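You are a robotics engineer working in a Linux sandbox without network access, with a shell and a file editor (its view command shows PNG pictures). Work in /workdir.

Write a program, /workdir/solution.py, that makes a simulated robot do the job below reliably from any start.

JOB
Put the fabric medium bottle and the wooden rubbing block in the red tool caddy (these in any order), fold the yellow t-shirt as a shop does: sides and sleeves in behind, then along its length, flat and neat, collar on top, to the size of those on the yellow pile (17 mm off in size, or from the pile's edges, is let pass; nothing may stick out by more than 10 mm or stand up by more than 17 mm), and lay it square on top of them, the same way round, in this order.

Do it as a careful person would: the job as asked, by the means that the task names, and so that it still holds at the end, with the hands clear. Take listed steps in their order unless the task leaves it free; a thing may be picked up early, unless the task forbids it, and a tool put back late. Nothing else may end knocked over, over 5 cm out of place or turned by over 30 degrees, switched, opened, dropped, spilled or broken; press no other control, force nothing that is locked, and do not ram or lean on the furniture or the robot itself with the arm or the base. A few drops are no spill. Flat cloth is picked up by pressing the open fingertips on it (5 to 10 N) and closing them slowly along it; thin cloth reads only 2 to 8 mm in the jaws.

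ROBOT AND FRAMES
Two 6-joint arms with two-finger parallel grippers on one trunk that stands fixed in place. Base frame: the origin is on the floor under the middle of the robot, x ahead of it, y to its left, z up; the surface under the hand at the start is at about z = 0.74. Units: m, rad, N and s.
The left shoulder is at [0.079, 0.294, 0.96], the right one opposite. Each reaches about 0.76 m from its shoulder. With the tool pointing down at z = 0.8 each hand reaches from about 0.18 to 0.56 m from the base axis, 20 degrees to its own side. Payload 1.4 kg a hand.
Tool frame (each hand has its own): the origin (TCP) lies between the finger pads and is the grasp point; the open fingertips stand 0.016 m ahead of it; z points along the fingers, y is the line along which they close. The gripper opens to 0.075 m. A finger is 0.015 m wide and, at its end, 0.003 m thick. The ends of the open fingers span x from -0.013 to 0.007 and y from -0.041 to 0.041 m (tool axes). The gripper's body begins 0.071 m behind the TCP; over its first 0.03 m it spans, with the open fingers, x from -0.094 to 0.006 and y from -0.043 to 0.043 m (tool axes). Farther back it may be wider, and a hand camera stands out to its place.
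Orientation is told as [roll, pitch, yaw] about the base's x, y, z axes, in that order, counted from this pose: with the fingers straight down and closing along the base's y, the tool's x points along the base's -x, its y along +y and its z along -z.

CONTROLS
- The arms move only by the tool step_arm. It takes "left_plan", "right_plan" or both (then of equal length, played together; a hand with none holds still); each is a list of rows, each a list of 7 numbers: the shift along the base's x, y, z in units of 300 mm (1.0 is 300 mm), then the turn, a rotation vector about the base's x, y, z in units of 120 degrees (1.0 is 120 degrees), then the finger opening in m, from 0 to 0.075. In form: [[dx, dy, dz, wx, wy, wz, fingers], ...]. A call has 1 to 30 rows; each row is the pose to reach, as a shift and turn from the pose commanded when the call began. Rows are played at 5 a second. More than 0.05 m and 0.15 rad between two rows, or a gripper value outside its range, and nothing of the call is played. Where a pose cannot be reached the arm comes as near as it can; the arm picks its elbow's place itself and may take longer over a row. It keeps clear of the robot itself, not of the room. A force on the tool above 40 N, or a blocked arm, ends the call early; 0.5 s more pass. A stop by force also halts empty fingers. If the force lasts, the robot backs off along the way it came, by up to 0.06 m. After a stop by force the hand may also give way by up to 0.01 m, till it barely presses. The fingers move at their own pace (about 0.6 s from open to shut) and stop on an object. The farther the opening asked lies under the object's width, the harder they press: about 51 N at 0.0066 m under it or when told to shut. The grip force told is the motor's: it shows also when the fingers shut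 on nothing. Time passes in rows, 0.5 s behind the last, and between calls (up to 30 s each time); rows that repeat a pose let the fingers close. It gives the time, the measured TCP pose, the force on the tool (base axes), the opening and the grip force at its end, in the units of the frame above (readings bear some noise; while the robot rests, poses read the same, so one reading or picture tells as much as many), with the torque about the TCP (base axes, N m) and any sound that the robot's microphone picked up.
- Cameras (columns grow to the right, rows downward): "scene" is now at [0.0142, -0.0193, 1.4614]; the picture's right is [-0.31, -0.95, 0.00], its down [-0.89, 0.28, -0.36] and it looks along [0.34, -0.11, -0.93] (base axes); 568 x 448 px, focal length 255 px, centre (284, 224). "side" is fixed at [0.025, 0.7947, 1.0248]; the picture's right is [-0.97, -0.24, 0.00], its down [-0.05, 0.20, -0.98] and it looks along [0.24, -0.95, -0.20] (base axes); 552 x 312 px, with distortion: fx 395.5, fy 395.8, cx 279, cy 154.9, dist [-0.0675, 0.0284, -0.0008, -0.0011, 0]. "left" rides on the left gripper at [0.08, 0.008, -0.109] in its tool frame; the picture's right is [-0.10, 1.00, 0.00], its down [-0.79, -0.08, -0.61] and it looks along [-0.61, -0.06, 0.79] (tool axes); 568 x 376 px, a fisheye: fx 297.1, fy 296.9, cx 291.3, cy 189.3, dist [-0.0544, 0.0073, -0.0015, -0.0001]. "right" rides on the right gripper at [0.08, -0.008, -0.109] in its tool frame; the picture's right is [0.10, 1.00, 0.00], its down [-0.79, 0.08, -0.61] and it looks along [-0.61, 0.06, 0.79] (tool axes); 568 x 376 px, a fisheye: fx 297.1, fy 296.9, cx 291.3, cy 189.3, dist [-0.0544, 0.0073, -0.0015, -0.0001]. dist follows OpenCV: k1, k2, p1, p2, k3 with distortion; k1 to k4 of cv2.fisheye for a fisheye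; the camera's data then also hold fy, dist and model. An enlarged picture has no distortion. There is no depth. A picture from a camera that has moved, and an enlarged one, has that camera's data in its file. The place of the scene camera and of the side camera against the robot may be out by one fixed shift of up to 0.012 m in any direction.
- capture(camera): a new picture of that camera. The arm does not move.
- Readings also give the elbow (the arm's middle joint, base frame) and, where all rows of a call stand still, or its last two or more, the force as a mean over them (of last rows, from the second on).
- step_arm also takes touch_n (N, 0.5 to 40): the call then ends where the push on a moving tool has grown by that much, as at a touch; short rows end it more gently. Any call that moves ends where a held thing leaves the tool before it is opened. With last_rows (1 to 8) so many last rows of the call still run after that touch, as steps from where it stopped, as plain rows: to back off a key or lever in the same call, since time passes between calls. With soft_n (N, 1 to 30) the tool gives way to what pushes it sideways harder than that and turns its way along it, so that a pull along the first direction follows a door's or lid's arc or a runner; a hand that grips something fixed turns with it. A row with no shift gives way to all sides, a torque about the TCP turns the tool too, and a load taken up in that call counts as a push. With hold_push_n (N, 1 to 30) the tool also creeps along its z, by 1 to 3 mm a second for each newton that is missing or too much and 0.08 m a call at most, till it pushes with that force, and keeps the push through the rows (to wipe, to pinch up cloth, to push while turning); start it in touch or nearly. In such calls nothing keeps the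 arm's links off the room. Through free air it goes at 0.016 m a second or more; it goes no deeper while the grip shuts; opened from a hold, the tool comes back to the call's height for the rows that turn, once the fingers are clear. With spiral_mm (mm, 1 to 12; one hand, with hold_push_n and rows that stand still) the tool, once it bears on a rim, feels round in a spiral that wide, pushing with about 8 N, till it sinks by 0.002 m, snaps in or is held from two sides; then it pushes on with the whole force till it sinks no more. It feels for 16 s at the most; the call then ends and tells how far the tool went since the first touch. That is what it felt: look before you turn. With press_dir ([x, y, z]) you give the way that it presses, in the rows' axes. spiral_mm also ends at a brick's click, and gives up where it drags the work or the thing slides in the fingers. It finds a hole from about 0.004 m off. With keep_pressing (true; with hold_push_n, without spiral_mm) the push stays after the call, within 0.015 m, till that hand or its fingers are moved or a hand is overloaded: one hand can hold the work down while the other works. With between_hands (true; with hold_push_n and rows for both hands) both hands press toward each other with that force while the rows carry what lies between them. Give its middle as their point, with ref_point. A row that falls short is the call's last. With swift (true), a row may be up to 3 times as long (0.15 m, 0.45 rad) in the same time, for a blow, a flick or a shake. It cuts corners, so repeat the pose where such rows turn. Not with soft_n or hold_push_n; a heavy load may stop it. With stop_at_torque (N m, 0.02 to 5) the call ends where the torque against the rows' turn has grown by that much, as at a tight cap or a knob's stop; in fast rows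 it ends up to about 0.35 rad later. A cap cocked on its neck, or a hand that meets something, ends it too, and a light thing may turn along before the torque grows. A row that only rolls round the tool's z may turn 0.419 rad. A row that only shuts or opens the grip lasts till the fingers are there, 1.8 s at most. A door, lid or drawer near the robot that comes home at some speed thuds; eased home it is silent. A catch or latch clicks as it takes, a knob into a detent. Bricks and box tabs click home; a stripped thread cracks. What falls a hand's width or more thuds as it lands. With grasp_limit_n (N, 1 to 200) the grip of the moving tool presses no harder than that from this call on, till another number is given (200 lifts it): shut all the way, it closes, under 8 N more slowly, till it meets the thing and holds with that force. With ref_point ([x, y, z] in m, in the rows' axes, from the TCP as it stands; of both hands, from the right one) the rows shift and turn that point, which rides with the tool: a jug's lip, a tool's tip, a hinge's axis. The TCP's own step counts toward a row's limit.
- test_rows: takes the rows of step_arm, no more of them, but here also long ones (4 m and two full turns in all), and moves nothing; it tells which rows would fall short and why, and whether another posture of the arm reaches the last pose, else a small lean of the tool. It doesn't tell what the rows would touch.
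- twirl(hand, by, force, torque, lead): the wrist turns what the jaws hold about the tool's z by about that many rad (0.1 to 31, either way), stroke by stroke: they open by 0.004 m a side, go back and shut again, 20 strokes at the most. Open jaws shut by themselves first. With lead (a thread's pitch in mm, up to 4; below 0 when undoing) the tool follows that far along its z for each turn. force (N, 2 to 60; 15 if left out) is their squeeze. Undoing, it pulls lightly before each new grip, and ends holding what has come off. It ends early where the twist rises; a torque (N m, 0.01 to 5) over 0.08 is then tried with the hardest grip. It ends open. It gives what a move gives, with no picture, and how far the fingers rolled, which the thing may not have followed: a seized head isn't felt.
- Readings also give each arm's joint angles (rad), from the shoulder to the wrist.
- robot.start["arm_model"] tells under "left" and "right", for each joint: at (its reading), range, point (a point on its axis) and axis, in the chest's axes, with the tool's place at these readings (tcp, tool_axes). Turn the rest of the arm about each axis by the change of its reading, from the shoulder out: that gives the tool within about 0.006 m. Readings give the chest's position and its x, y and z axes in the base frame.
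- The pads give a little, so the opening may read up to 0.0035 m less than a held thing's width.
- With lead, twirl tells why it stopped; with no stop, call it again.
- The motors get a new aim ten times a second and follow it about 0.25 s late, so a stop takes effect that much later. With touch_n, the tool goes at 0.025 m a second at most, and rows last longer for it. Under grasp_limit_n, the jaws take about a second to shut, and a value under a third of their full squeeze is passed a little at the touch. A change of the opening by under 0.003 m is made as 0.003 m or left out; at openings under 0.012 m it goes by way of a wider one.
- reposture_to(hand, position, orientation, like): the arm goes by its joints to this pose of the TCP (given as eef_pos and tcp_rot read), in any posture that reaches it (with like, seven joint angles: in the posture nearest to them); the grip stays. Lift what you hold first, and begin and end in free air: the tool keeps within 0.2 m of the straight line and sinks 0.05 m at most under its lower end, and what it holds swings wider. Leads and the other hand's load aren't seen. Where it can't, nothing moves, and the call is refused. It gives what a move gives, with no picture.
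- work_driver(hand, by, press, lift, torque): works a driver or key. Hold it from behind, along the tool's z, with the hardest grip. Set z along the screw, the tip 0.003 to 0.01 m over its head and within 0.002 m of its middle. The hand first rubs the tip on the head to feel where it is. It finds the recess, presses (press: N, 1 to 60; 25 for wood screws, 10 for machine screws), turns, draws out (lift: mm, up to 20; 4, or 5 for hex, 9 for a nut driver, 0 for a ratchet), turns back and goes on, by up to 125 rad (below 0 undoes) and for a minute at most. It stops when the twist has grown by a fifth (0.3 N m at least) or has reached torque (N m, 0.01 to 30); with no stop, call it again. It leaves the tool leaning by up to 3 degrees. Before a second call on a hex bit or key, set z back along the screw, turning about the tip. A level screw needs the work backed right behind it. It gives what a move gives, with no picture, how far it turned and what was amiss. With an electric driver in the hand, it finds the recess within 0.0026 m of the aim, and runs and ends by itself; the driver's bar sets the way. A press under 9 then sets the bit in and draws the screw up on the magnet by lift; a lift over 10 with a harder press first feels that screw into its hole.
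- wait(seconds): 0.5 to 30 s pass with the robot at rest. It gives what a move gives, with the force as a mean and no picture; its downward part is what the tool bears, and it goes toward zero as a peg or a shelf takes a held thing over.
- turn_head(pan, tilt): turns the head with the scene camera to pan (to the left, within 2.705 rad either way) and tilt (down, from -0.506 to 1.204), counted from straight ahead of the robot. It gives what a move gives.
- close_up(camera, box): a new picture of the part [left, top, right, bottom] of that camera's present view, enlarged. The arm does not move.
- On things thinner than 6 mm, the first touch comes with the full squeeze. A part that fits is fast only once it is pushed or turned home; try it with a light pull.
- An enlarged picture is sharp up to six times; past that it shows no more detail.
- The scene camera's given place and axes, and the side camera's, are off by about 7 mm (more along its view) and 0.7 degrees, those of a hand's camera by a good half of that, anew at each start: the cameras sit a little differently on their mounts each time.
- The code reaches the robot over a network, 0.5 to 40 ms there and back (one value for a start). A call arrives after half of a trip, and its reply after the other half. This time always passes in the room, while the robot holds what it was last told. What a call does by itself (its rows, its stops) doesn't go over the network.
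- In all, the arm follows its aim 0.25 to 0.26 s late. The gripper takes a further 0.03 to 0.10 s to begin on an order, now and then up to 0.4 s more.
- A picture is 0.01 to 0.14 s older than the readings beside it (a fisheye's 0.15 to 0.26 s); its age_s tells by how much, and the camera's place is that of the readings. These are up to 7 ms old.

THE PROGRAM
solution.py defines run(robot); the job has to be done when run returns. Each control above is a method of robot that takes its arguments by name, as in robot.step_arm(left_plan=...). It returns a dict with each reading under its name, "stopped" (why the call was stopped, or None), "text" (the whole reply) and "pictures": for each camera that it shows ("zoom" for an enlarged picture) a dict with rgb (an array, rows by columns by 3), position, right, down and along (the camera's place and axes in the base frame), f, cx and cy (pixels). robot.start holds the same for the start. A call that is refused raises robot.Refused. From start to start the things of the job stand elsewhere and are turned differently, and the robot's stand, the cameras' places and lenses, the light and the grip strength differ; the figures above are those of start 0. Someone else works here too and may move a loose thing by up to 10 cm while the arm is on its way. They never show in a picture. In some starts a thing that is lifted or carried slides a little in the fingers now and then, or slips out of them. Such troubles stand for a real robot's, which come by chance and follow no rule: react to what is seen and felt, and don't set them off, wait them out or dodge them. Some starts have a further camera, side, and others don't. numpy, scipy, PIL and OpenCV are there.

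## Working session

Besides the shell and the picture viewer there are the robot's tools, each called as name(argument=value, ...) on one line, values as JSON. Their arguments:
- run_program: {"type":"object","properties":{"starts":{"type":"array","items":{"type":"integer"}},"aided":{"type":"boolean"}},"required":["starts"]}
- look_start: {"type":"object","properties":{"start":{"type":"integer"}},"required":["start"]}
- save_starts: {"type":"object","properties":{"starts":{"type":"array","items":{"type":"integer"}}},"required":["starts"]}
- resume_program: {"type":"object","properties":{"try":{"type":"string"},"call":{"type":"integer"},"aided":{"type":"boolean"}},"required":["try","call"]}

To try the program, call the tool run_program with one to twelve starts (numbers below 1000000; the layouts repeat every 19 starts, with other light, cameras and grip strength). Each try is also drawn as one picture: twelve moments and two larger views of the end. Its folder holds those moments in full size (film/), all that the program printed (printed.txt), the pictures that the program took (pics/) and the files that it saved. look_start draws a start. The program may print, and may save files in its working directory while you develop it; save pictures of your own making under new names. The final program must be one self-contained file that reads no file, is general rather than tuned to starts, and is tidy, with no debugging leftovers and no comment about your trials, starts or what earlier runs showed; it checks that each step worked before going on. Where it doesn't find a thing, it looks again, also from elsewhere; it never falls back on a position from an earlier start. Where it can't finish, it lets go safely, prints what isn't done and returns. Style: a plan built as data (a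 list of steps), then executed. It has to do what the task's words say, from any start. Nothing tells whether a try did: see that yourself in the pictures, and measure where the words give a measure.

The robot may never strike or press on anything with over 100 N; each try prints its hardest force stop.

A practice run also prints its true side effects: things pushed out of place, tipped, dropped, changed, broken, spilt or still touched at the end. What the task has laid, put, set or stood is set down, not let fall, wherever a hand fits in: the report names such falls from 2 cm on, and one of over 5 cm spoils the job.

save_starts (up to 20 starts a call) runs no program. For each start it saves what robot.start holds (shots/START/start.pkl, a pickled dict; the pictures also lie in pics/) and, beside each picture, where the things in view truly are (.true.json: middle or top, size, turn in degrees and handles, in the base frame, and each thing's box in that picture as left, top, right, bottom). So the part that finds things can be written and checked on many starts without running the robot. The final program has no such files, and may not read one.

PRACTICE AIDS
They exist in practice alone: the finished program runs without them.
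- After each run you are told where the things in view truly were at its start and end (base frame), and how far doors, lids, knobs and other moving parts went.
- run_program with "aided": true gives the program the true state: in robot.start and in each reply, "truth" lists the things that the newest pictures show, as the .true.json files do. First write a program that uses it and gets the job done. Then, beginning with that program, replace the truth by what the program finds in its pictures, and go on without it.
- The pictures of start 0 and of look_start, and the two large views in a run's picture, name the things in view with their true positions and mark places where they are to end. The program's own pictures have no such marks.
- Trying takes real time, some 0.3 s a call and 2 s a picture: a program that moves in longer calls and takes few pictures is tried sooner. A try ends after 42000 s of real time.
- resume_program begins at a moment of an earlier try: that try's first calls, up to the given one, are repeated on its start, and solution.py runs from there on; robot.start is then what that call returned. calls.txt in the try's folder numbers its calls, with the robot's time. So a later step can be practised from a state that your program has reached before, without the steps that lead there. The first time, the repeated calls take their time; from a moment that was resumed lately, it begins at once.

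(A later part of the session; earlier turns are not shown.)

```bash
cd /workdir; cat src/d_arms.py
```

```text
# ---------------------------------------------------------------- arms

SHOULDERS = {"left": np.array([0.06, 0.3, 0.96]), "right": np.array([0.06, -0.3, 0.96])}
JOINT_LOWS = np.array([-1.536, 0.035, -1.536, 0.035, -2.059])
JOINT_HIGHS = np.array([2.059, 3.054, 1.536, 3.107, 2.059])
FINGERS_DOWN = np.diag([-1.0, 1.0, -1.0])
TCP_TO_TIP = np.array([-0.003, 0.0, 0.016])
WRIST = np.array([-0.041, 0.0, -0.1823])
# What sticks out of a hand, in tool axes from the fingertips, and the room each part needs:
# the camera, the racks, the corners of the body and the wrist.
HAND_PARTS = np.array([(0.083, 0, -0.125), (-0.04, 0.08, -0.10), (-0.04, -0.08, -0.10),
                       (-0.091, 0.043, -0.087), (-0.091, -0.043, -0.087), WRIST])
PART_ROOM = np.array([0.035, 0.02, 0.02, 0.01, 0.01, 0.05])
# Boxes as (least corner, greatest corner).
FIXED_OBSTACLES = {"table": ((-1, -2, 0), (2, 2, TABLE_Z + 0.01)), "platform": ((-1, -0.46, 0), (0.15, 0.46, 0.893))}
ROW_SHIFT, ROW_TURN = 0.045, 0.14


def lean_changes(most_roll):
    """Changes of (yaw, pitch, roll), the least disturbing first."""
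    changes = np.stack(np.meshgrid(np.arange(-12, 13, 6), np.arange(-60, 61, 2),
                                   np.arange(-most_roll, most_roll + 1, 3)), -1).reshape(-1, 3)
    return changes[np.argsort(np.square(changes * [2.5, 1, 1]).sum(1), kind="stable")]


ANY_CHANGES, LEVEL_CHANGES = lean_changes(63), lean_changes(3)


def attitude(lean):
    """Tool axes for (yaw, pitch, roll). Pitch swings the fingertips ahead, roll swings them to the left."""
    yaw, pitch, roll = np.moveaxis(np.asarray(lean, float), -1, 0)
    return Rotation.from_euler("ZXY", np.stack([yaw, roll, -pitch], -1), degrees=True).as_matrix() @ FINGERS_DOWN


@dataclass(frozen=True)
class Pose:
    """Where the fingertips are, how the hand leans and how far it is open."""
    tip: np.ndarray
    lean: np.ndarray
    opening: float

    @property
    def tcp(self):
        return self.tip - attitude(self.lean) @ TCP_TO_TIP

    def shifted(self, shift):
        return replace(self, tip=self.tip + shift)

    def opened(self, opening):
        return replace(self, opening=opening)

    def towards(self, other, part):
        return Pose(self.tip + part * (other.tip - self.tip),
                    np.add(self.lean, part * np.subtract(other.lean, self.lean)), other.opening)

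    def turn_to(self, other):
        return Rotation.from_matrix(attitude(other.lean) @ attitude(self.lean).T).as_rotvec()


PARKED = {"left": Pose(np.array([0.38, 0.42, 1.12]), (15, 60, 0), 0.045),
          "right": Pose(np.array([0.42, -0.42, 1.28]), (-15, 80, 0), 0.045)}


def reaches(hand, tip, axes):
    """For each set of tool axes, whether the arm can hold its fingertips at tip with them."""
    upper, fore, crank = 0.264, np.hypot(0.245, 0.06), np.arctan2(0.06, 0.245)
    wrist = tip + axes @ WRIST - SHOULDERS[hand]
    azimuth = np.arctan2(wrist[:, 1], wrist[:, 0])
    turned = Rotation.from_euler("z", -azimuth[:, None]).as_matrix() @ axes @ FINGERS_DOWN
    pitch = np.arctan2(turned[:, 0, 2], turned[:, 2, 2])
    out = np.hypot(wrist[:, 0], wrist[:, 1]) - 0.02 + 0.074 * np.sin(pitch)
    up = wrist[:, 2] + 0.074 * np.cos(pitch)
    stretch = np.hypot(out, up)
    bend = np.arccos(np.clip((stretch ** 2 - upper ** 2 - fore ** 2) / (2 * upper * fore), -1, 1))
    shoulder = np.arctan2(out, up) - np.arctan2(fore * np.sin(bend), upper + fore * np.cos(bend))
    joints = np.stack([shoulder, bend + crank, pitch + np.pi - shoulder - bend - crank,
                       np.arccos(np.clip(turned[:, 1, 2], -1, 1)), np.arctan2(turned[:, 1, 0], turned[:, 1, 1])], 1)
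    return (stretch < upper + fore - 0.008) & ((joints > JOINT_LOWS + 0.05) & (joints < JOINT_HIGHS - 0.05)).all(1)


def clears_right_arm(tip, axes, right):
    """Whether the left wrist keeps off the right elbow when the right arm reaches past it."""
    arm = (right.tip + attitude(right.lean) @ WRIST - SHOULDERS["right"])[:2]
    along, aside = Frame(SHOULDERS["right"][:2], heading(arm)).local(tip + axes @ WRIST).T
    return (along > np.linalg.norm(arm) - 0.1) | (aside > 0.135 + 0.35 * (tip[2] - CLOTH_Z))


class Arms:
    """Moves the hands. Poses are as the scene camera sees them; `offset` is that less what a hand reads."""

    def __init__(self, robot):
        self.robot = robot
        self.reading = robot.start
        self.obstacles = dict(FIXED_OBSTACLES)
        self.offset = {hand: np.zeros(3) for hand in HANDS}
        self.aim = {hand: self.measured(hand) for hand in HANDS}

    def width(self, hand):
        return self.reading[hand + "_width"]

    def measured(self, hand):
        turn = Rotation.from_euler("xyz", self.reading[hand + "_tcp_rot"])
        yaw, roll, pitch = turn.as_euler("ZXY", degrees=True)
        tip = self.reading[hand + "_eef_pos"] + turn.apply(FINGERS_DOWN @ TCP_TO_TIP) + self.offset[hand]
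        return Pose(tip, np.array([yaw, -pitch, roll]), min(self.width(hand), 0.075))

    def set_offset(self, hand, offset):
        self.aim[hand] = self.aim[hand].shifted(offset - self.offset[hand])
        self.offset[hand] = offset

    def allows(self, hand, tip, leans, right=None):
        """For each lean, whether the hand can be at tip with it, clear of everything."""
        axes = attitude(np.atleast_2d(leans))
        free = reaches(hand, tip - self.offset[hand], axes)
        parts = tip + HAND_PARTS @ axes.transpose(0, 2, 1)
        for low, high in self.obstacles.values():
            free &= (np.linalg.norm(parts - np.clip(parts, low, high), axis=2) > PART_ROOM).all(1)
        if hand == "left" and right is not None:
            free &= clears_right_arm(tip, axes, right)
        return free

    def posture(self, hand, pose, right=None, level=False):
        """The pose, leaning as little otherwise as the arm needs; None if no lean will do."""
        for changes in np.split(LEVEL_CHANGES if level else ANY_CHANGES, [1, 300, 1500, 5000]):
            if len(changes):
                free = self.allows(hand, pose.tip, pose.lean + changes, right)
                if free.any():
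                    return replace(pose, lean=pose.lean + changes[free.argmax()])
        return None

    def move(self, ways, pace=ROW_SHIFT):
        """Takes each hand through its list of poses. Returns whether they got through."""
        rows, at = [], self.aim
        for leg in zip(*ways.values()):
            ends = dict(zip(ways, leg))
            for row in self._spaced(at, ends, pace):
                for hand in sorted(row, reverse=True):
                    row[hand] = self.posture(hand, row[hand], row.get("right", self.aim["right"])) or row[hand]
                rows.append(row)
            at = ends
        return self.play(rows)

    def play(self, rows, pace=ROW_SHIFT, **options):
        """Plays rows ({hand: pose}) as they are. Returns whether they ran to their end."""
        rows = [row for at, ends in zip([self.aim] + rows, rows) for row in self._spaced(at, ends, pace)]
        for part in np.array_split(np.array(rows), -(-len(rows) // 30)):
            plans = {hand + "_plan": [[*(row[hand].tcp - self.aim[hand].tcp) / 0.3,
                                       *self.aim[hand].turn_to(row[hand]) / np.radians(120), row[hand].opening]
                                      for row in part] for hand in part[0]}
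            self.reading = self.robot.step_arm(**plans, **options)
            ended = self.reading["stopped"] is None and "out of reach" not in self.reading["text"]
            for hand, pose in part[-1].items():
                self.aim[hand] = pose if ended else self._stopped_aim(hand, pose)
                if "hold_push_n" in options:
                    sink = self.measured(hand).tip[2] - 0.006 - self.aim[hand].tip[2]
                    self.aim[hand] = self.aim[hand].shifted(sink * UP)
            if not ended:
                return False
        return True

    def _stopped_aim(self, hand, goal):
        here = self.measured(hand)
        if "row's line" not in self.reading["text"]:
            return here.opened(goal.opening)
        way = goal.tip - self.aim[hand].tip
        return self.aim[hand].towards(goal, (here.tip - self.aim[hand].tip) @ way / max(way @ way, 1e-12))

    @staticmethod
    def _spaced(at, ends, pace):
        need = max(max(np.linalg.norm(end.tip - at[hand].tip) / pace,
                       np.linalg.norm(np.radians(np.subtract(end.lean, at[hand].lean))) / ROW_TURN)
                   for hand, end in ends.items())
        count = max(1, int(np.ceil(need - 1e-6)))
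        return [{hand: at[hand].towards(end, k / count) for hand, end in ends.items()} for k in range(1, count + 1)]

    def settle(self, goals, keep=np.eye(3)):
        """Takes up the lag of the soft joints. `keep` projects out directions that must not be forced."""
        for _ in range(2):
            misses = {hand: keep @ (goal.tip - self.measured(hand).tip) for hand, goal in goals.items()}
            if max(map(np.linalg.norm, misses.values())) < 0.003:
                return
            self.play([{hand: self.aim[hand].shifted(np.clip(miss, -0.012, 0.012)) for hand, miss in misses.items()}])

    def grip(self, hands, opening, **options):
        return self.play([{hand: self.aim[hand].opened(opening) for hand in hands}], **options)

    def press(self, hands, force):
        return self.play([{hand: self.aim[hand] for hand in hands}] * 6, hold_push_n=force, press_dir=[0, 0, -1])

    def park(self, hands=HANDS, rise=0.05):
        self.move({hand: [self.aim[hand].shifted(rise * UP), PARKED[hand]] for hand in hands})
```

```bash
cd /workdir; cat src/e_job.py
```

```text
# ---------------------------------------------------------------- the job

class Job:
    """The robot, and what is known of the table."""

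    def __init__(self, robot):
        self.robot = robot
        self.arms = Arms(robot)
        self.overview = None
        self.scene_error = np.zeros(6)
        self.table_edge = None
        self.shirt = None
        self.pile = None
        self.pile_home = None
        self.caddy = None
        self.things = {}

    def scene_view(self, picture):
        view = View(picture)
        return view.moved(self.scene_error, view.position)

    def look_round(self):
        self.overview = self.scene_view(self.robot.capture(camera="scene")["pictures"]["scene"])
        return self.overview

    def look(self, box):
        """An enlarged scene picture of a box on the table."""
        corners = [(x, y, z) for x in box[:2] for y in box[2:] for z in (TABLE_Z, TABLE_Z + 0.1)]
        pixels = np.clip(self.overview.project(corners), 0, self.overview.light.shape[::-1]).astype(int)
        reply = self.robot.close_up(camera="scene", box=[*pixels.min(0).tolist(), *pixels.max(0).tolist()])
        return self.scene_view(reply["pictures"]["zoom"])

    def sight(self, hand, outline):
        """Learns where a hand truly is from how its camera sees a known outline. Returns the camera's view."""
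        view = View(self.robot.capture(camera=hand)["pictures"][hand])
        view.position = view.position + self.arms.offset[hand]
        tip = self.arms.measured(hand).tip
        motion, matched = register(view, outline, tip, [0.008, 0.008, 0.006, 0.04, 0.04, 0.04])
        if matched < 120 or np.linalg.norm(motion[:3]) > 0.035:
            return view
        self.arms.set_offset(hand, self.arms.offset[hand] + motion[:3])
        return view.moved(motion, tip)

    def avoid(self, name, points, top):
        box = box_round(points, 0.0)
        self.arms.obstacles[name] = ((box[0], box[2], 0.0), (box[1], box[3], top))

    def set_pile(self, frame, top=PILE_Z):
        self.pile = frame
        self.avoid("pile", frame.at(CORNERS * [FOLDED_LENGTH, FOLDED_WIDTH]), top)


def shirt_box(frame):
    return box_round(frame.at(SHIRT_OUTLINE), 0.03)


def survey(job):
    """Finds the shirt, the pile and the table's edge, and brings the cameras and the hands to agree."""
    arms = job.arms
    arms.park(rise=0.0)
    for pan, tilt in ((-0.15, 1.0), (-0.3, 1.1), (0.0, 0.9)):
        job.robot.turn_head(pan=pan, tilt=tilt)
        guess = guess_shirt(job.look_round())
        view = guess and job.look(shirt_box(guess))
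        fit = guess and fit_shirt(view, guess, tilt=0.02)
        if fit:
            break
    else:
        raise Trouble("no flat t-shirt in view")
    shirt, job.scene_error = fit
    outline = chart(view.moved(job.scene_error, view.position), shirt_box(shirt), CLOTH_Z)
    arms.move({"left": [Pose(raised(shirt.at((0.1, 0.15)), 0.88), (-30, 0, 0), 0.045)],
               "right": [Pose(raised(shirt.at((0.28, -0.13)), 0.88), (0, 20, 0), 0.045)]})
    for hand in HANDS:
        job.sight(hand, outline)
    common = np.mean(list(arms.offset.values()), 0) * [1, 1, 0]
    job.scene_error[:3] -= common
    job.shirt = Frame(shirt.origin - common[:2], shirt.angle)
    for hand in HANDS:
        arms.set_offset(hand, arms.offset[hand] - common)
    arms.park(rise=0.0)

    view = job.look_round()
    green = view.patches(view.colour("table"), TABLE_AREA, [TABLE_Z], 0.01, cell=0.002)[0]
    job.table_edge = np.percentile(green[:, 0], 0.2)
    arms.obstacles["wall"] = ((-1, -2, 0), (2, green[:, 1].min(), 2))
    for patch in cloth_patches(view, TABLE_AREA, [PILE_Z], 0.025, cell=0.003):
        if np.linalg.norm(patch.mean(0) - job.shirt.at(SHIRT_MIDDLE)) > 0.2:
            box = box_round(patch, 0.03)
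            job.pile_home = job.pile_home or find_pile(job.look(box), box)
    if job.pile_home is None:
        raise Trouble("no pile of folded shirts in view")
    job.set_pile(job.pile_home)


# ---------------------------------------------------------------- the caddy

@dataclass(frozen=True)
class Thing:
    """Something to be put away. `place` and `set_yaws` are in the caddy's frame."""
    name: str
    find: object
    size: tuple
    height: float
    grip_height: float
    opening: float
    place: tuple
    set_yaws: tuple


BOTTLE = Thing("bottle", find_bottle, (0.04, 0.04), 0.1, 0.052, 0.075, (-0.05, 0.018), (-10, -30, 10))
BLOCK = Thing("block", find_block, (0.07, 0.042), 0.034, 0.026, 0.064, (0.032, -0.003), (12, 24, 36))
CARRY_HEIGHT = 0.06
CADDY_VIEWPOINT = (-0.05, -0.15)


def in_caddy(job, frame):
    return (abs(job.caddy.local(frame.origin)) < CADDY_SIZE / 2 - 0.015).all()


def look_for(job, thing):
    """Looks for a thing and the caddy, first where they are kept, then all over the table."""
    middle = job.shirt.at(SHIRT_MIDDLE)
    for box in ((job.table_edge - 0.01, middle[0] + 0.17, middle[1] + 0.08, middle[1] + 0.52),
                (job.table_edge - 0.01, middle[0] + 0.35, middle[1] - 0.3, middle[1] + 0.6)):
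        view = job.look(box)
        job.caddy = find_caddy(view, box) or job.caddy
        job.things = {other: other.find(view, box) for other in (BOTTLE, BLOCK)}
        if job.things[thing] and job.caddy:
            job.avoid("caddy", job.caddy.at(CORNERS * CADDY_SIZE), TABLE_Z + CADDY_HEIGHT)
            return job.things[thing]
    return None


def finger_room(job, thing, grip):
    """The least gap between the open fingers, set round `grip`, and whatever stands beside a thing."""
    fingers = grip.at([(0, side * (thing.opening / 2 + 0.003)) for side in (1, -1)])
    others = [(frame, other.size) for other, frame in job.things.items() if frame and other is not thing]
    return min(np.linalg.norm(np.maximum(abs(frame.local(fingers)) - np.divide(size, 2), 0), axis=1).min()
               for frame, size in others + [(job.caddy, CADDY_SIZE)])


def hold_pose(thing, point, floor, lean):
    return Pose(raised(point, TABLE_Z + floor + thing.grip_height) + attitude(lean) @ TCP_TO_TIP, lean, thing.opening)


def grips(job, thing, frame):
    """The left hand's poses for taking a thing and for setting it in the caddy, with one pitch for both."""
    azimuth = heading(frame.origin - SHOULDERS["left"][:2])
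    if thing is BOTTLE:
        yaws = sorted(0.7 * azimuth + np.array(sorted(range(-80, 81, 10), key=abs)),
                      key=lambda yaw: -min(finger_room(job, thing, Frame(frame.origin, yaw)), 0.025))
    else:
        yaws = [(frame.angle - azimuth + 70) % 180 + azimuth - 70]
    for yaw, pitch, set_yaw in itertools.product(yaws, sorted(range(-36, 40, 2), key=abs), thing.set_yaws):
        poses = (hold_pose(thing, frame.origin, 0.0, (yaw, pitch, 0)),
                 hold_pose(thing, job.caddy.at(thing.place), 0.004, (job.caddy.angle + set_yaw, pitch, 0)))
        if all(job.arms.allows("left", pose.tip, pose.lean)[0] for pose in poses):
            return poses
    raise Trouble(f"the {thing.name} is out of reach")


def left_hand_view(job):
    return job.sight("left", raised(job.shirt.at(SHIRT_OUTLINE), CLOTH_Z))


def hover_over(job, thing, frame):
    """Brings the left hand over a thing, following it if it has been moved. Returns where its camera sees it."""
    for _ in range(3):
        take, _ = grips(job, thing, frame)
        job.arms.move({"left": [replace(take, tip=raised(take.tip, max(TABLE_Z + thing.height + 0.03, 0.825)))]})
        seen = thing.find(left_hand_view(job), box_round(frame.origin, 0.15))
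        if seen is None or np.linalg.norm(seen.origin - frame.origin) < 0.025:
            return seen
        frame = seen
    return None


def holds(job, thing):
    return abs(job.arms.width("left") - thing.size[1]) < 0.011


def pick_up(job, thing, take):
    arms = job.arms
    arms.move({"left": [replace(take, tip=raised(take.tip, arms.aim["left"].tip[2])), take.shifted(0.035 * UP)]}, 0.03)
    arms.settle({"left": take.shifted(0.035 * UP)})
    arms.play([{"left": arms.aim["left"].shifted(-0.036 * UP)}], pace=0.01, touch_n=12)
    if arms.measured("left").tip[2] > take.tip[2] + 0.009:
        return False
    arms.grip(["left"], 0.0, grasp_limit_n=35)
    return holds(job, thing) and arms.move({"left": [take.shifted(CARRY_HEIGHT * UP).opened(0.0)]}, 0.03)


def set_in_caddy(job, thing, put):
    """Looks at the caddy from beside it, then lowers what the left hand holds onto its floor."""
    arms = job.arms
    above = put.shifted(CARRY_HEIGHT * UP).opened(0.0)
    if not arms.move({"left": [replace(above, tip=raised(job.caddy.at(CADDY_VIEWPOINT), above.tip[2]))]}, 0.03):
        return
    caddy = find_caddy(left_hand_view(job), box_round(job.caddy.origin, 0.25)) or job.caddy
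    above = above.shifted(raised(caddy.at(thing.place) - job.caddy.at(thing.place), 0.0))
    if not arms.move({"left": [above.shifted(raised(-0.1 * caddy.axes[1], 0.0)), above]}, 0.03):
        return
    for _ in range(2):
        arms.settle({"left": above})
        arms.play([{"left": arms.aim["left"].shifted(-(CARRY_HEIGHT + 0.012) * UP)}], pace=0.008, touch_n=6)
        if arms.measured("left").tip[2] < put.tip[2] + 0.024 or not holds(job, thing):
            return
        inward = caddy.at(np.multiply(thing.place, (0.6, 0))) - caddy.at(thing.place)
        arms.play([{"left": above}, {"left": (above := above.shifted(raised(inward, 0.0)))}], pace=0.03)


def set_down_and_clear(job, hand, thing):
    """Lowers whatever the hand still holds until it is borne, opens the fingers and parks the hand."""
    arms = job.arms
    lowest = TABLE_Z + thing.grip_height - 0.024
    if holds(job, thing) and arms.measured(hand).tip[2] > lowest + 0.036:
        arms.play([{hand: replace(arms.aim[hand], tip=raised(arms.aim[hand].tip, lowest))}], pace=0.008, touch_n=6)
    arms.grip([hand], max(0.056, arms.aim[hand].opening), grasp_limit_n=200)
    arms.park([hand], rise=max(0.88 - arms.aim[hand].tip[2], 0.0))


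def put_in_caddy(job, thing):
    for _ in range(6):
        frame = look_for(job, thing)
        if frame is None:
            continue
        if in_caddy(job, frame):
            job.avoid(thing.name, frame.at(CORNERS * 0.024), TABLE_Z + thing.height + 0.004)
            return
        frame = hover_over(job, thing, frame)
        if frame:
            take, put = grips(job, thing, frame)
            if pick_up(job, thing, take):
                set_in_caddy(job, thing, put)
        set_down_and_clear(job, "left", thing)
    raise Trouble(f"the {thing.name} is not in the caddy")
```

```bash
cd /workdir; cat src/f_fold.py src/g_run.py; cat dev/harness.py; cat dev/build.sh; cat dev/lg.sh
```

```text
# ---------------------------------------------------------------- folding

PINCH_OPENING, PINCH_PUSH = 0.045, 5
BOTH_PLIES, ONE_PLY = 0.0023, 0.0013
RIDGE = 0.018
TAUT = 0.007
CREASE_V = 0.094
HEM_INSET, SHOULDER_INSET = 0.02, 0.032
STRIP_ANGLE, STRIP_Y, STRIP_XS = -2.0, 0.015, (0.235, 0.275)


def pinch_pose(job, hand, point, yaw, pitch):
    return job.arms.posture(hand, Pose(raised(point, CLOTH_Z), np.array([yaw, pitch, 0]), PINCH_OPENING), level=True)


def pinch(job, goals, outline):
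    """Presses the open fingertips on the cloth at each hand's goal and closes them along it."""
    arms = job.arms
    if None in goals.values():
        raise Trouble("the shirt is out of reach")
    for attempt in range(3):
        arms.move({hand: [goal.shifted(0.055 * UP)] for hand, goal in goals.items()})
        for hand in goals:
            job.sight(hand, outline)
        low = {hand: goal.shifted(0.009 * UP) for hand, goal in goals.items()}
        arms.play([low], pace=0.025)
        arms.settle(low)
        arms.press(goals, PINCH_PUSH)
        arms.grip(goals, 0.0, hold_push_n=PINCH_PUSH, press_dir=[0, 0, -1])
        goals = {hand: goal.opened(goal.opening + 0.006) for hand, goal in goals.items()
                 if arms.width(hand) < (BOTH_PLIES if attempt < 2 else ONE_PLY)}
        if not goals:
            return
        arms.play([{hand: arms.aim[hand].shifted(0.01 * UP).opened(goal.opening) for hand, goal in goals.items()}])
    raise Trouble("the fingers get no hold on the shirt")


def carry_cloth(job, ways, pace):
    job.arms.move(ways, pace)
    if min(map(job.arms.width, ways)) < 0.001:
        raise Trouble("the shirt slipped out of the fingers")


def let_go(job, hands, outward):
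    """Opens the fingers so that they wipe the pinched ridge outward, and takes the hands away."""
    arms, outward = job.arms, raised(outward, 0.0)
    arms.play([{hand: arms.aim[hand].shifted(0.008 * outward).opened(0.024) for hand in hands}])
    arms.move({hand: [arms.aim[hand].shifted(0.012 * outward + 0.03 * UP),
                      arms.aim[hand].shifted(0.012 * outward + 0.08 * UP), PARKED[hand]] for hand in hands})


def turn_under(job, crease, side):
    """Lifts the line held at both ends and lays it on `crease`, whose origin is the left hand's end.

    side is 1 if the part to go under lies to the left of the line, -1 if it lies to the right.
    """
    arms = job.arms
    held = {hand: arms.measured(hand) for hand in HANDS}
    span = np.linalg.norm(held["right"].tip - held["left"].tip)
    turn = crease.angle - heading(held["right"].tip - held["left"].tip)
    ways = {}
    for hand, u, pull in (("left", 0.0, -TAUT / 2), ("right", span, TAUT / 2)):
        lean = np.array([arms.aim[hand].lean[0] + turn, arms.aim[hand].lean[1], 0])
        ways[hand] = [replace(arms.aim[hand], tip=held[hand].tip + 0.04 * UP)]
        ways[hand] += [Pose(raised(crease.at((u + pull, -side * (RIDGE + back))), CLOTH_Z + height), lean, 0.0)
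                       for back, height in ((0.16, 0.17), (0.05, 0.052), (0.0, 0.01))]
    carry_cloth(job, ways, pace=0.025)
    along = raised(crease.axes[0], 0.0)
    arms.settle({hand: way[-1] for hand, way in ways.items()}, keep=np.eye(3) - np.outer(along, along))
    let_go(job, ["right"], side * crease.axes[1])
    upright = arms.posture("left", replace(arms.aim["left"], lean=ways["left"][-1].lean))
    if upright and np.abs(upright.lean - arms.aim["left"].lean).max() > 5:
        arms.play([{"left": upright}])
    let_go(job, ["left"], side * crease.axes[1])


def make_room(job, shift=(0.0, 0.0)):
    """Leans the left hand, which holds the hem, out of the right arm's way, and draws the hem by `shift`."""
    arms = job.arms
    lean = np.array([*arms.aim["left"].lean[:2], -25])
    carry_cloth(job, {"left": [Pose(raised(arms.measured("left").tip[:2] + shift, CLOTH_Z + 0.007), lean, 0.0)]}, 0.02)


def fold_left_side(job):
    """Folds the left side under and lays the shirt where both hands reach the next fold."""
    arms = job.arms
    hem_point, shoulder_point = (HEM_INSET, CREASE_V), (HALF_SHIRT[6, 0] - SHOULDER_INSET, CREASE_V)

    def locate(guess, outline):
        for _ in range(2):
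            view = job.look(shirt_box(guess))
            fit = fit_shirt(view, guess, outline)
            if fit:
                return fit[0], chart(view, shirt_box(fit[0]), CLOTH_Z)
            guess = guess_shirt(job.look_round()) or guess
        raise Trouble("the shirt does not lie flat where it can be seen")

    def shoulder_pose(frame):
        return pinch_pose(job, "right", frame.at(shoulder_point), frame.angle, 25)

    shirt, outline = locate(job.shirt, SHIRT_OUTLINE)
    pinch(job, {"left": pinch_pose(job, "left", shirt.at(hem_point), shirt.angle, 0)}, outline)
    draw = (hem_point - SHIRT_MIDDLE) / np.linalg.norm(hem_point - SHIRT_MIDDLE)
    for _ in range(3):
        pull = next((length for length in np.arange(0, 0.16, 0.005) if shoulder_pose(shirt.shifted(length * draw))), 0.0)
        pull += 0.01 * (pull > 0)
        make_room(job, pull * draw @ shirt.axes)
        shirt, outline = locate(shirt.shifted(pull * draw), SHIRT_OUTLINE[SHIRT_OUTLINE[:, 0] > 0.24])
        if shoulder_pose(shirt):
            break
    pinch(job, {"right": shoulder_pose(shirt)}, outline)

    hem = arms.measured("left").tip[:2] - HEM_INSET * shirt.axes[0]
    y = min(max(STRIP_Y, hem[1] + 0.035), arms.obstacles["caddy"][0][1] - 0.02)
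    drift = 0.3 * (y - hem[1]) + 0.005
    crease = Frame(np.array([np.clip(np.clip(hem[0], *STRIP_XS), hem[0] - drift, hem[0] + drift), y]), STRIP_ANGLE)
    turn_under(job, crease.shifted((HEM_INSET, 0)), 1)
    job.shirt = crease.shifted((0, -CREASE_V))


def shirt_points(job):
    """The points that the partly folded shirt covers, and its edges in space."""
    box = shirt_box(job.shirt)
    for _ in range(2):
        view = job.look(box)
        patches = cloth_patches(view, box, [CLOTH_Z + 0.002], 0.04)
        if patches:
            points = min(patches, key=lambda patch: np.linalg.norm(patch.mean(0) - job.shirt.at(SHIRT_MIDDLE)))
            edges = chart(view, box, CLOTH_Z + 0.002)
            return points, edges[cKDTree(points[::7]).query(edges[:, :2])[0] < 0.01]
        box = TABLE_AREA
    raise Trouble("the shirt is not in view")


def side_line(frame, points, side):
    """A frame along the left (1) or right (-1) edge of the shirt, and how far the edge strays from it."""
    u, v = frame.local(points).T
    stations = np.arange(0.04, 0.39, 0.01)
    edge = np.array([side * np.max(side * v[abs(u - station) < 0.002], initial=-1.0) for station in stations])
    slope, offset = np.polyfit(stations, edge, 1)
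    stray = np.abs(edge - offset - slope * stations).max()
    return Frame(frame.at((0, offset)), frame.angle + np.degrees(np.arctan(slope))), stray


def ends_of(frame, points):
    """Where the shirt begins and ends along a frame's u axis."""
    u, v = frame.local(points).T
    on_line = u[abs(v) < 0.003]
    if len(on_line) < 500:
        raise Trouble("the shirt does not lie as it should")
    return on_line.min(), on_line.max()


def fold_right_side(job):
    points, outline = shirt_points(job)
    crease, _ = side_line(job.shirt, points, 1)
    line = crease.shifted((0, -FOLDED_WIDTH - 0.002))
    hem, shoulder = ends_of(line, points)
    hem = max(hem + HEM_INSET, job.table_edge + 0.016 - line.origin[0])
    pinch(job, {"left": pinch_pose(job, "left", line.at((hem, 0)), line.angle, 0)}, outline)
    make_room(job)
    goals = (pinch_pose(job, "right", line.at((shoulder - inset, 0)), line.angle, 25)
             for inset in np.arange(SHOULDER_INSET, 0.07, 0.004))
    pinch(job, {"right": next(filter(None, goals), None)}, outline)
    turn_under(job, line.shifted((line.local(job.arms.measured("left").tip)[0], 0)), -1)
    job.shirt = crease.shifted((0, -FOLDED_WIDTH / 2))


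def measure_strip(job):
    """The frame of the side-folded shirt (origin at the collar's tips), its width and its edges."""
    points, outline = shirt_points(job)
    left, right = (side_line(job.shirt, points, side)[0] for side in (1, -1))
    job.shirt = Frame((left.origin + right.origin) / 2, (left.angle + right.angle) / 2)
    width = np.linalg.norm(left.at(SHIRT_MIDDLE) - right.at(SHIRT_MIDDLE))
    u, v = job.shirt.local(points).T
    collar = np.mean([u[(side * v > 0) & (side * v < 0.07)].max() for side in (1, -1)])
    return job.shirt.shifted((collar, 0)), width, outline


# ---------------------------------------------------------------- the pile

def see_pile(job, near, z=PILE_Z):
    for margin in (0.19, 0.35):
        box = box_round(near, margin)
        box = (*box[:3], min(box[3], job.shirt.at(SHIRT_MIDDLE)[1] - 0.09))
        frame = find_print(job.look(box), box, z)
        if frame:
            return frame.shifted(-PRINT_ON_PILE)
    raise Trouble("the pile is not in view")


def fetch_pile(job):
    """Slides the pile up beside the shirt with two fingertips pressed on its top."""
    arms = job.arms
    _, width, _ = measure_strip(job)
    for _ in range(4):
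        job.set_pile(see_pile(job, job.pile.origin))
        goal = Frame(np.array([max(0.36, job.table_edge + 0.075), 0.0]), job.pile.angle)
        overlap = job.shirt.local(goal.at(CORNERS * [FOLDED_LENGTH, FOLDED_WIDTH]))[:, 1].max() + width / 2
        way = goal.origin - (0, overlap + 0.025) - job.pile.origin
        if np.linalg.norm(way) < 0.018:
            return
        yaw = heading(job.pile.origin - SHOULDERS["right"][:2])
        top = arms.posture("right", Pose(raised(job.pile.origin, PILE_Z + 0.008), np.array([yaw, 0, 0]), 0.06), level=True)
        if top is None:
            break
        arms.move({"right": [top.shifted(0.05 * UP), top]})
        arms.settle({"right": top})
        arms.press(["right"], 6)
        arms.play([{"right": arms.aim["right"].shifted(raised(way, 0.0))}], pace=0.015, hold_push_n=6, press_dir=[0, 0, -1])
        job.set_pile(Frame(job.pile.origin + way, job.pile.angle))
        arms.park(["right"])
    raise Trouble("the pile does not come within reach of both hands")


def fold_onto_pile(job):
    """Lifts the shirt by its middle, so that it hangs doubled, and lays it on the pile, collar first."""
    arms, pile = job.arms, job.pile
    strip, width, outline = measure_strip(job)
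    sides = {"left": 1, "right": -1}
    reach = width / 2 - 0.018

    def over_pile(hand, u, v, height, opening=0.0):
        return Pose(raised(pile.at((u, v)), PILE_Z + height), np.array([pile.angle - 90 * sides[hand], 22, 0]), opening)

    box = box_round(pile.at(PRINT_ON_PILE), 0.075)
    oval = chart(job.look(box_round(pile.origin, 0.15)), box, PILE_Z)
    oval = oval[np.linalg.norm((pile.local(oval) - PRINT_ON_PILE) / [0.042, 0.07], axis=1) < 1]
    at_strip = dict(arms.offset)
    arms.move({hand: [over_pile(hand, -0.09, side * reach, 0.06, 0.045)] for hand, side in sides.items()})
    for hand in HANDS:
        job.sight(hand, oval)
    at_pile = dict(arms.offset)
    for hand in HANDS:
        arms.set_offset(hand, at_strip[hand])

    pinch(job, {hand: pinch_pose(job, hand, strip.at((-FOLDED_LENGTH - 0.003, side * reach)), strip.angle - 90 * side, 22)
                for hand, side in sides.items()}, outline)
    held = {hand: arms.measured(hand) for hand in HANDS}
    carry_cloth(job, {hand: [replace(arms.aim[hand], tip=held[hand].tip + 0.262 * UP)] for hand in HANDS}, 0.025)
    ways = {}
    for hand, side in sides.items():
        arms.set_offset(hand, at_pile[hand])
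        u, v = strip.local(held[hand].tip)
        u, v = u + FOLDED_LENGTH / 2 + RIDGE, v + side * TAUT / 2
        start = over_pile(hand, FOLDED_LENGTH / 2 + 0.02, v, 0.225)
        ways[hand] = [start] * 4 + [over_pile(hand, u + 0.04, v, 0.045), over_pile(hand, u, v, 0.022)]
    carry_cloth(job, ways, 0.022)
    across = raised(pile.axes[1], 0.0)
    arms.settle({hand: way[-1] for hand, way in ways.items()}, keep=np.eye(3) - np.outer(across, across))
    let_go(job, HANDS, -pile.axes[0])


def push_pose(job, hand, point):
    """Open fingers beside the pile's left side, leaning away so that only their tips touch it."""
    for pitch in (45, 42, 39):
        pose = Pose(raised(point, TABLE_Z + 0.012), np.array([job.pile_home.angle - 90, pitch, 0]), 0.075)
        if reaches(hand, pose.tip - job.arms.offset[hand], attitude([pose.lean]))[0]:
            return pose
    return None


def return_pile(job):
    """Pushes the pile back to its place, with whichever hand reaches it."""
    arms, home, top = job.arms, job.pile_home, PILE_Z + 0.025
    marker = see_pile(job, job.pile.origin, top)
    slip, twist = marker.local(job.pile.origin), job.pile.angle - marker.angle
    touch = FOLDED_WIDTH / 2
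    for _ in range(5):
        job.set_pile(Frame(marker.at(slip), marker.angle + twist), top)
        miss = home.local(job.pile.origin)
        if miss[1] < 0.008:
            break
        slant = np.clip(miss[0] / miss[1], -0.6, 0.6)
        contact = miss + (0.6 * slant * touch, touch)
        travels = np.linspace(0.025, -miss[1], 20)
        points = home.at(contact + np.outer(travels, (slant, 1)))
        for hand in ("right", "left"):
            poses = [push_pose(job, hand, point) for point in points]
            poses = poses[:(poses + [None]).index(None)]
            if len(poses) > 3:
                break
        else:
            break
        arms.move({hand: [poses[0].shifted(0.09 * UP)]})
        arms.play([{hand: poses[0]}], pace=0.025)
        arms.settle({hand: poses[0]})
        arms.play([{hand: poses[-1]}], pace=0.015)
        pushed = home.local(arms.measured(hand).tip)
        arms.play([{hand: arms.aim[hand].shifted(raised(0.015 * home.axes[1], 0.005))}])
        arms.park([hand], rise=0.09)
        marker = see_pile(job, home.at((pushed[0], pushed[1] - touch)), top)
        touch = np.clip(pushed[1] - home.local(marker.at(slip))[1], 0.075, 0.12)
    if np.linalg.norm(home.local(job.pile.origin)) > 0.04:
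        raise Trouble("the pile is not back in its place")


# ---------------------------------------------------------------- the plan

PLAN = [
    ("look over the table", survey),
    ("put the bottle in the caddy", put_in_caddy, BOTTLE),
    ("put the block in the caddy", put_in_caddy, BLOCK),
    ("fold the left side and sleeve in behind", fold_left_side),
    ("fold the right side and sleeve in behind", fold_right_side),
    ("draw the pile within reach of both hands", fetch_pile),
    ("fold the shirt along its length and lay it on the pile", fold_onto_pile),
    ("slide the pile back to its place", return_pile),
]


def run(robot):
    job = Job(robot)
    for number, (name, action, *arguments) in enumerate(PLAN):
        try:
            action(job, *arguments)
        except (Trouble, robot.Refused) as trouble:
            print(f"Stopped: {trouble}. Not done: " + "; ".join(step[0] for step in PLAN[number:]) + ".")
            return
    print("Done.")
"""dev wrapper: logs every call, pickles the job after each step, can resume."""
import sys,os,re,time,pickle,builtins,traceback,shutil,inspect
import numpy as np
sys.path.insert(0,'/workdir')
shutil.copy('/workdir/main.py','main_used.py')
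import main as M
np.set_printoptions(precision=4,suppress=True,linewidth=200)
LOG=open('log.txt','a',buffering=1)
def log(*a): builtins.print(*a,file=LOG)
M.print=log
START=int(re.findall(r'start(\d+)',os.getcwd())[0])
class Spy:
    def __init__(s,robot): s.r=robot; s.Refused=robot.Refused; s.start=robot.start; s.n=0; s.t0=time.time(); s.job=None; s.T={}; s.pend=None; s.note(robot.start)
    def note(s,r):
        for t in r.get('truth') or []:
            n=t['name']
            if 'folded' in n: n='pile' if t['centre'][2]>0.76 else 'pile0'
            s.T[n]=t
    def flush(s):
        if s.pend:
            tag,hs,r=s.pend; s.pend=None; a=s.job.arms
            for h in hs:
                m=a.measured(h)
                log(f"{tag} {h[0].upper()} p={m.tip} e={np.round((m.tip-a.aim[h].tip)*1000).astype(int)} lean={np.round(m.lean).astype(int)} F={r[h+'_wrist_force']} w={r[h+'_width']} g={r[h+'_gripper_force']}")
            extra=[t for t in r['text'].split('\n') if not t.startswith(('clock','left_','right_','chest','head')) and 'joints allow' not in t and not t.startswith('stops so far')]
            if extra or r['stopped']: log('    !',r['stopped'],extra)
    def __getattr__(s,name):
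        f=getattr(s.r,name)
        def g(**kw):
            s.flush()
            r=f(**kw); s.n+=1; s.note(r)
            st=[x.function for x in inspect.stack(0) if x.filename.endswith('main.py') and x.function not in('play','<genexpr>','<dictcomp>')]
            tag=f"#{s.n} t={r.get('clock')} rt={time.time()-s.t0:.0f} {'<'.join(st[:2])}"
            if name=='step_arm':
                hs=[h for h in M.HANDS if h+'_plan' in kw]; s.pend=(tag+f" n={len(kw[hs[0]+'_plan'])}",hs,r)
            else: log(tag,name,kw)
            return r
        return g
def wrap(name):
    f=getattr(M,name)
    def g(*a,**k):
        r=f(*a,**k)
        d=r
        if name=='measure_strip': d=r[:2]
        log('   >',name,d); return r
    setattr(M,name,g)
for n in 'register find_pile find_print find_caddy side_line ends_of measure_strip look_for hover_over'.split():
    if hasattr(M,n): wrap(n)
def truth(spy,tag=''):
    for k in('yellow t-shirt','pile','pile0'):
        if k in spy.T: log('TRUTH',tag,k,{a:b for a,b in spy.T[k].items() if a not in('name','box','size','foot_top_z')})
def drive(robot,steps=None,resume=None,after=None):
    spy=Spy(robot); job=M.Job(spy); spy.job=job
    if resume:
        d=pickle.load(open(resume,'rb')); spy.n=d.pop('n'); job.__dict__.update(d); job.robot=spy; job.arms.robot=spy
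    for k,(name,action,*args) in enumerate(M.PLAN):
        if steps is not None and k not in steps: continue
        log('=====',k,name)
        try: action(job,*args)
        except Exception as e:
            spy.flush(); log('FAILED',traceback.format_exc()); print('FAILED at',k,repr(e))
            try:
                job.arms.grip(M.HANDS,0.03); job.arms.park(); job.look((0.17,0.75,-0.5,0.2)); truth(spy)
            except Exception: log(traceback.format_exc())
            return job
        spy.flush(); log('offsets',job.arms.offset); truth(spy,'(last seen)')
        job.robot=job.arms.robot=None
        pickle.dump(dict(job.__dict__,n=spy.n),open(f'state{k}.pkl','wb')); job.robot=job.arms.robot=spy
        log('saved',k,'at call',spy.n)
        if after: after(k,job,spy)
    return job
#!/bin/sh
cd /workdir && cat src/[a-z]_*.py > main.py && python3 -c "import main"
#!/bin/sh
# lg.sh RUN START FROMSTEP [TOSTEP]
awk -v a=$3 -v b=${4:-99} '/^=====/{k=$2} k>=a&&k<=b' /workdir/runs/$1_start$2/log.txt | grep -v "None ..stops so far\|^saved\|^  File\|^    [a-z^]\|Traceback\|TRUTH.*pile0" | sed -e 's/rt=[0-9]* //' -e 's/array//g' -e 's/t=None //' -e "s/ {'camera.*//" -e 's/\[".*//' -e 's/  */ /g' | cut -c1-${W:-150}
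```

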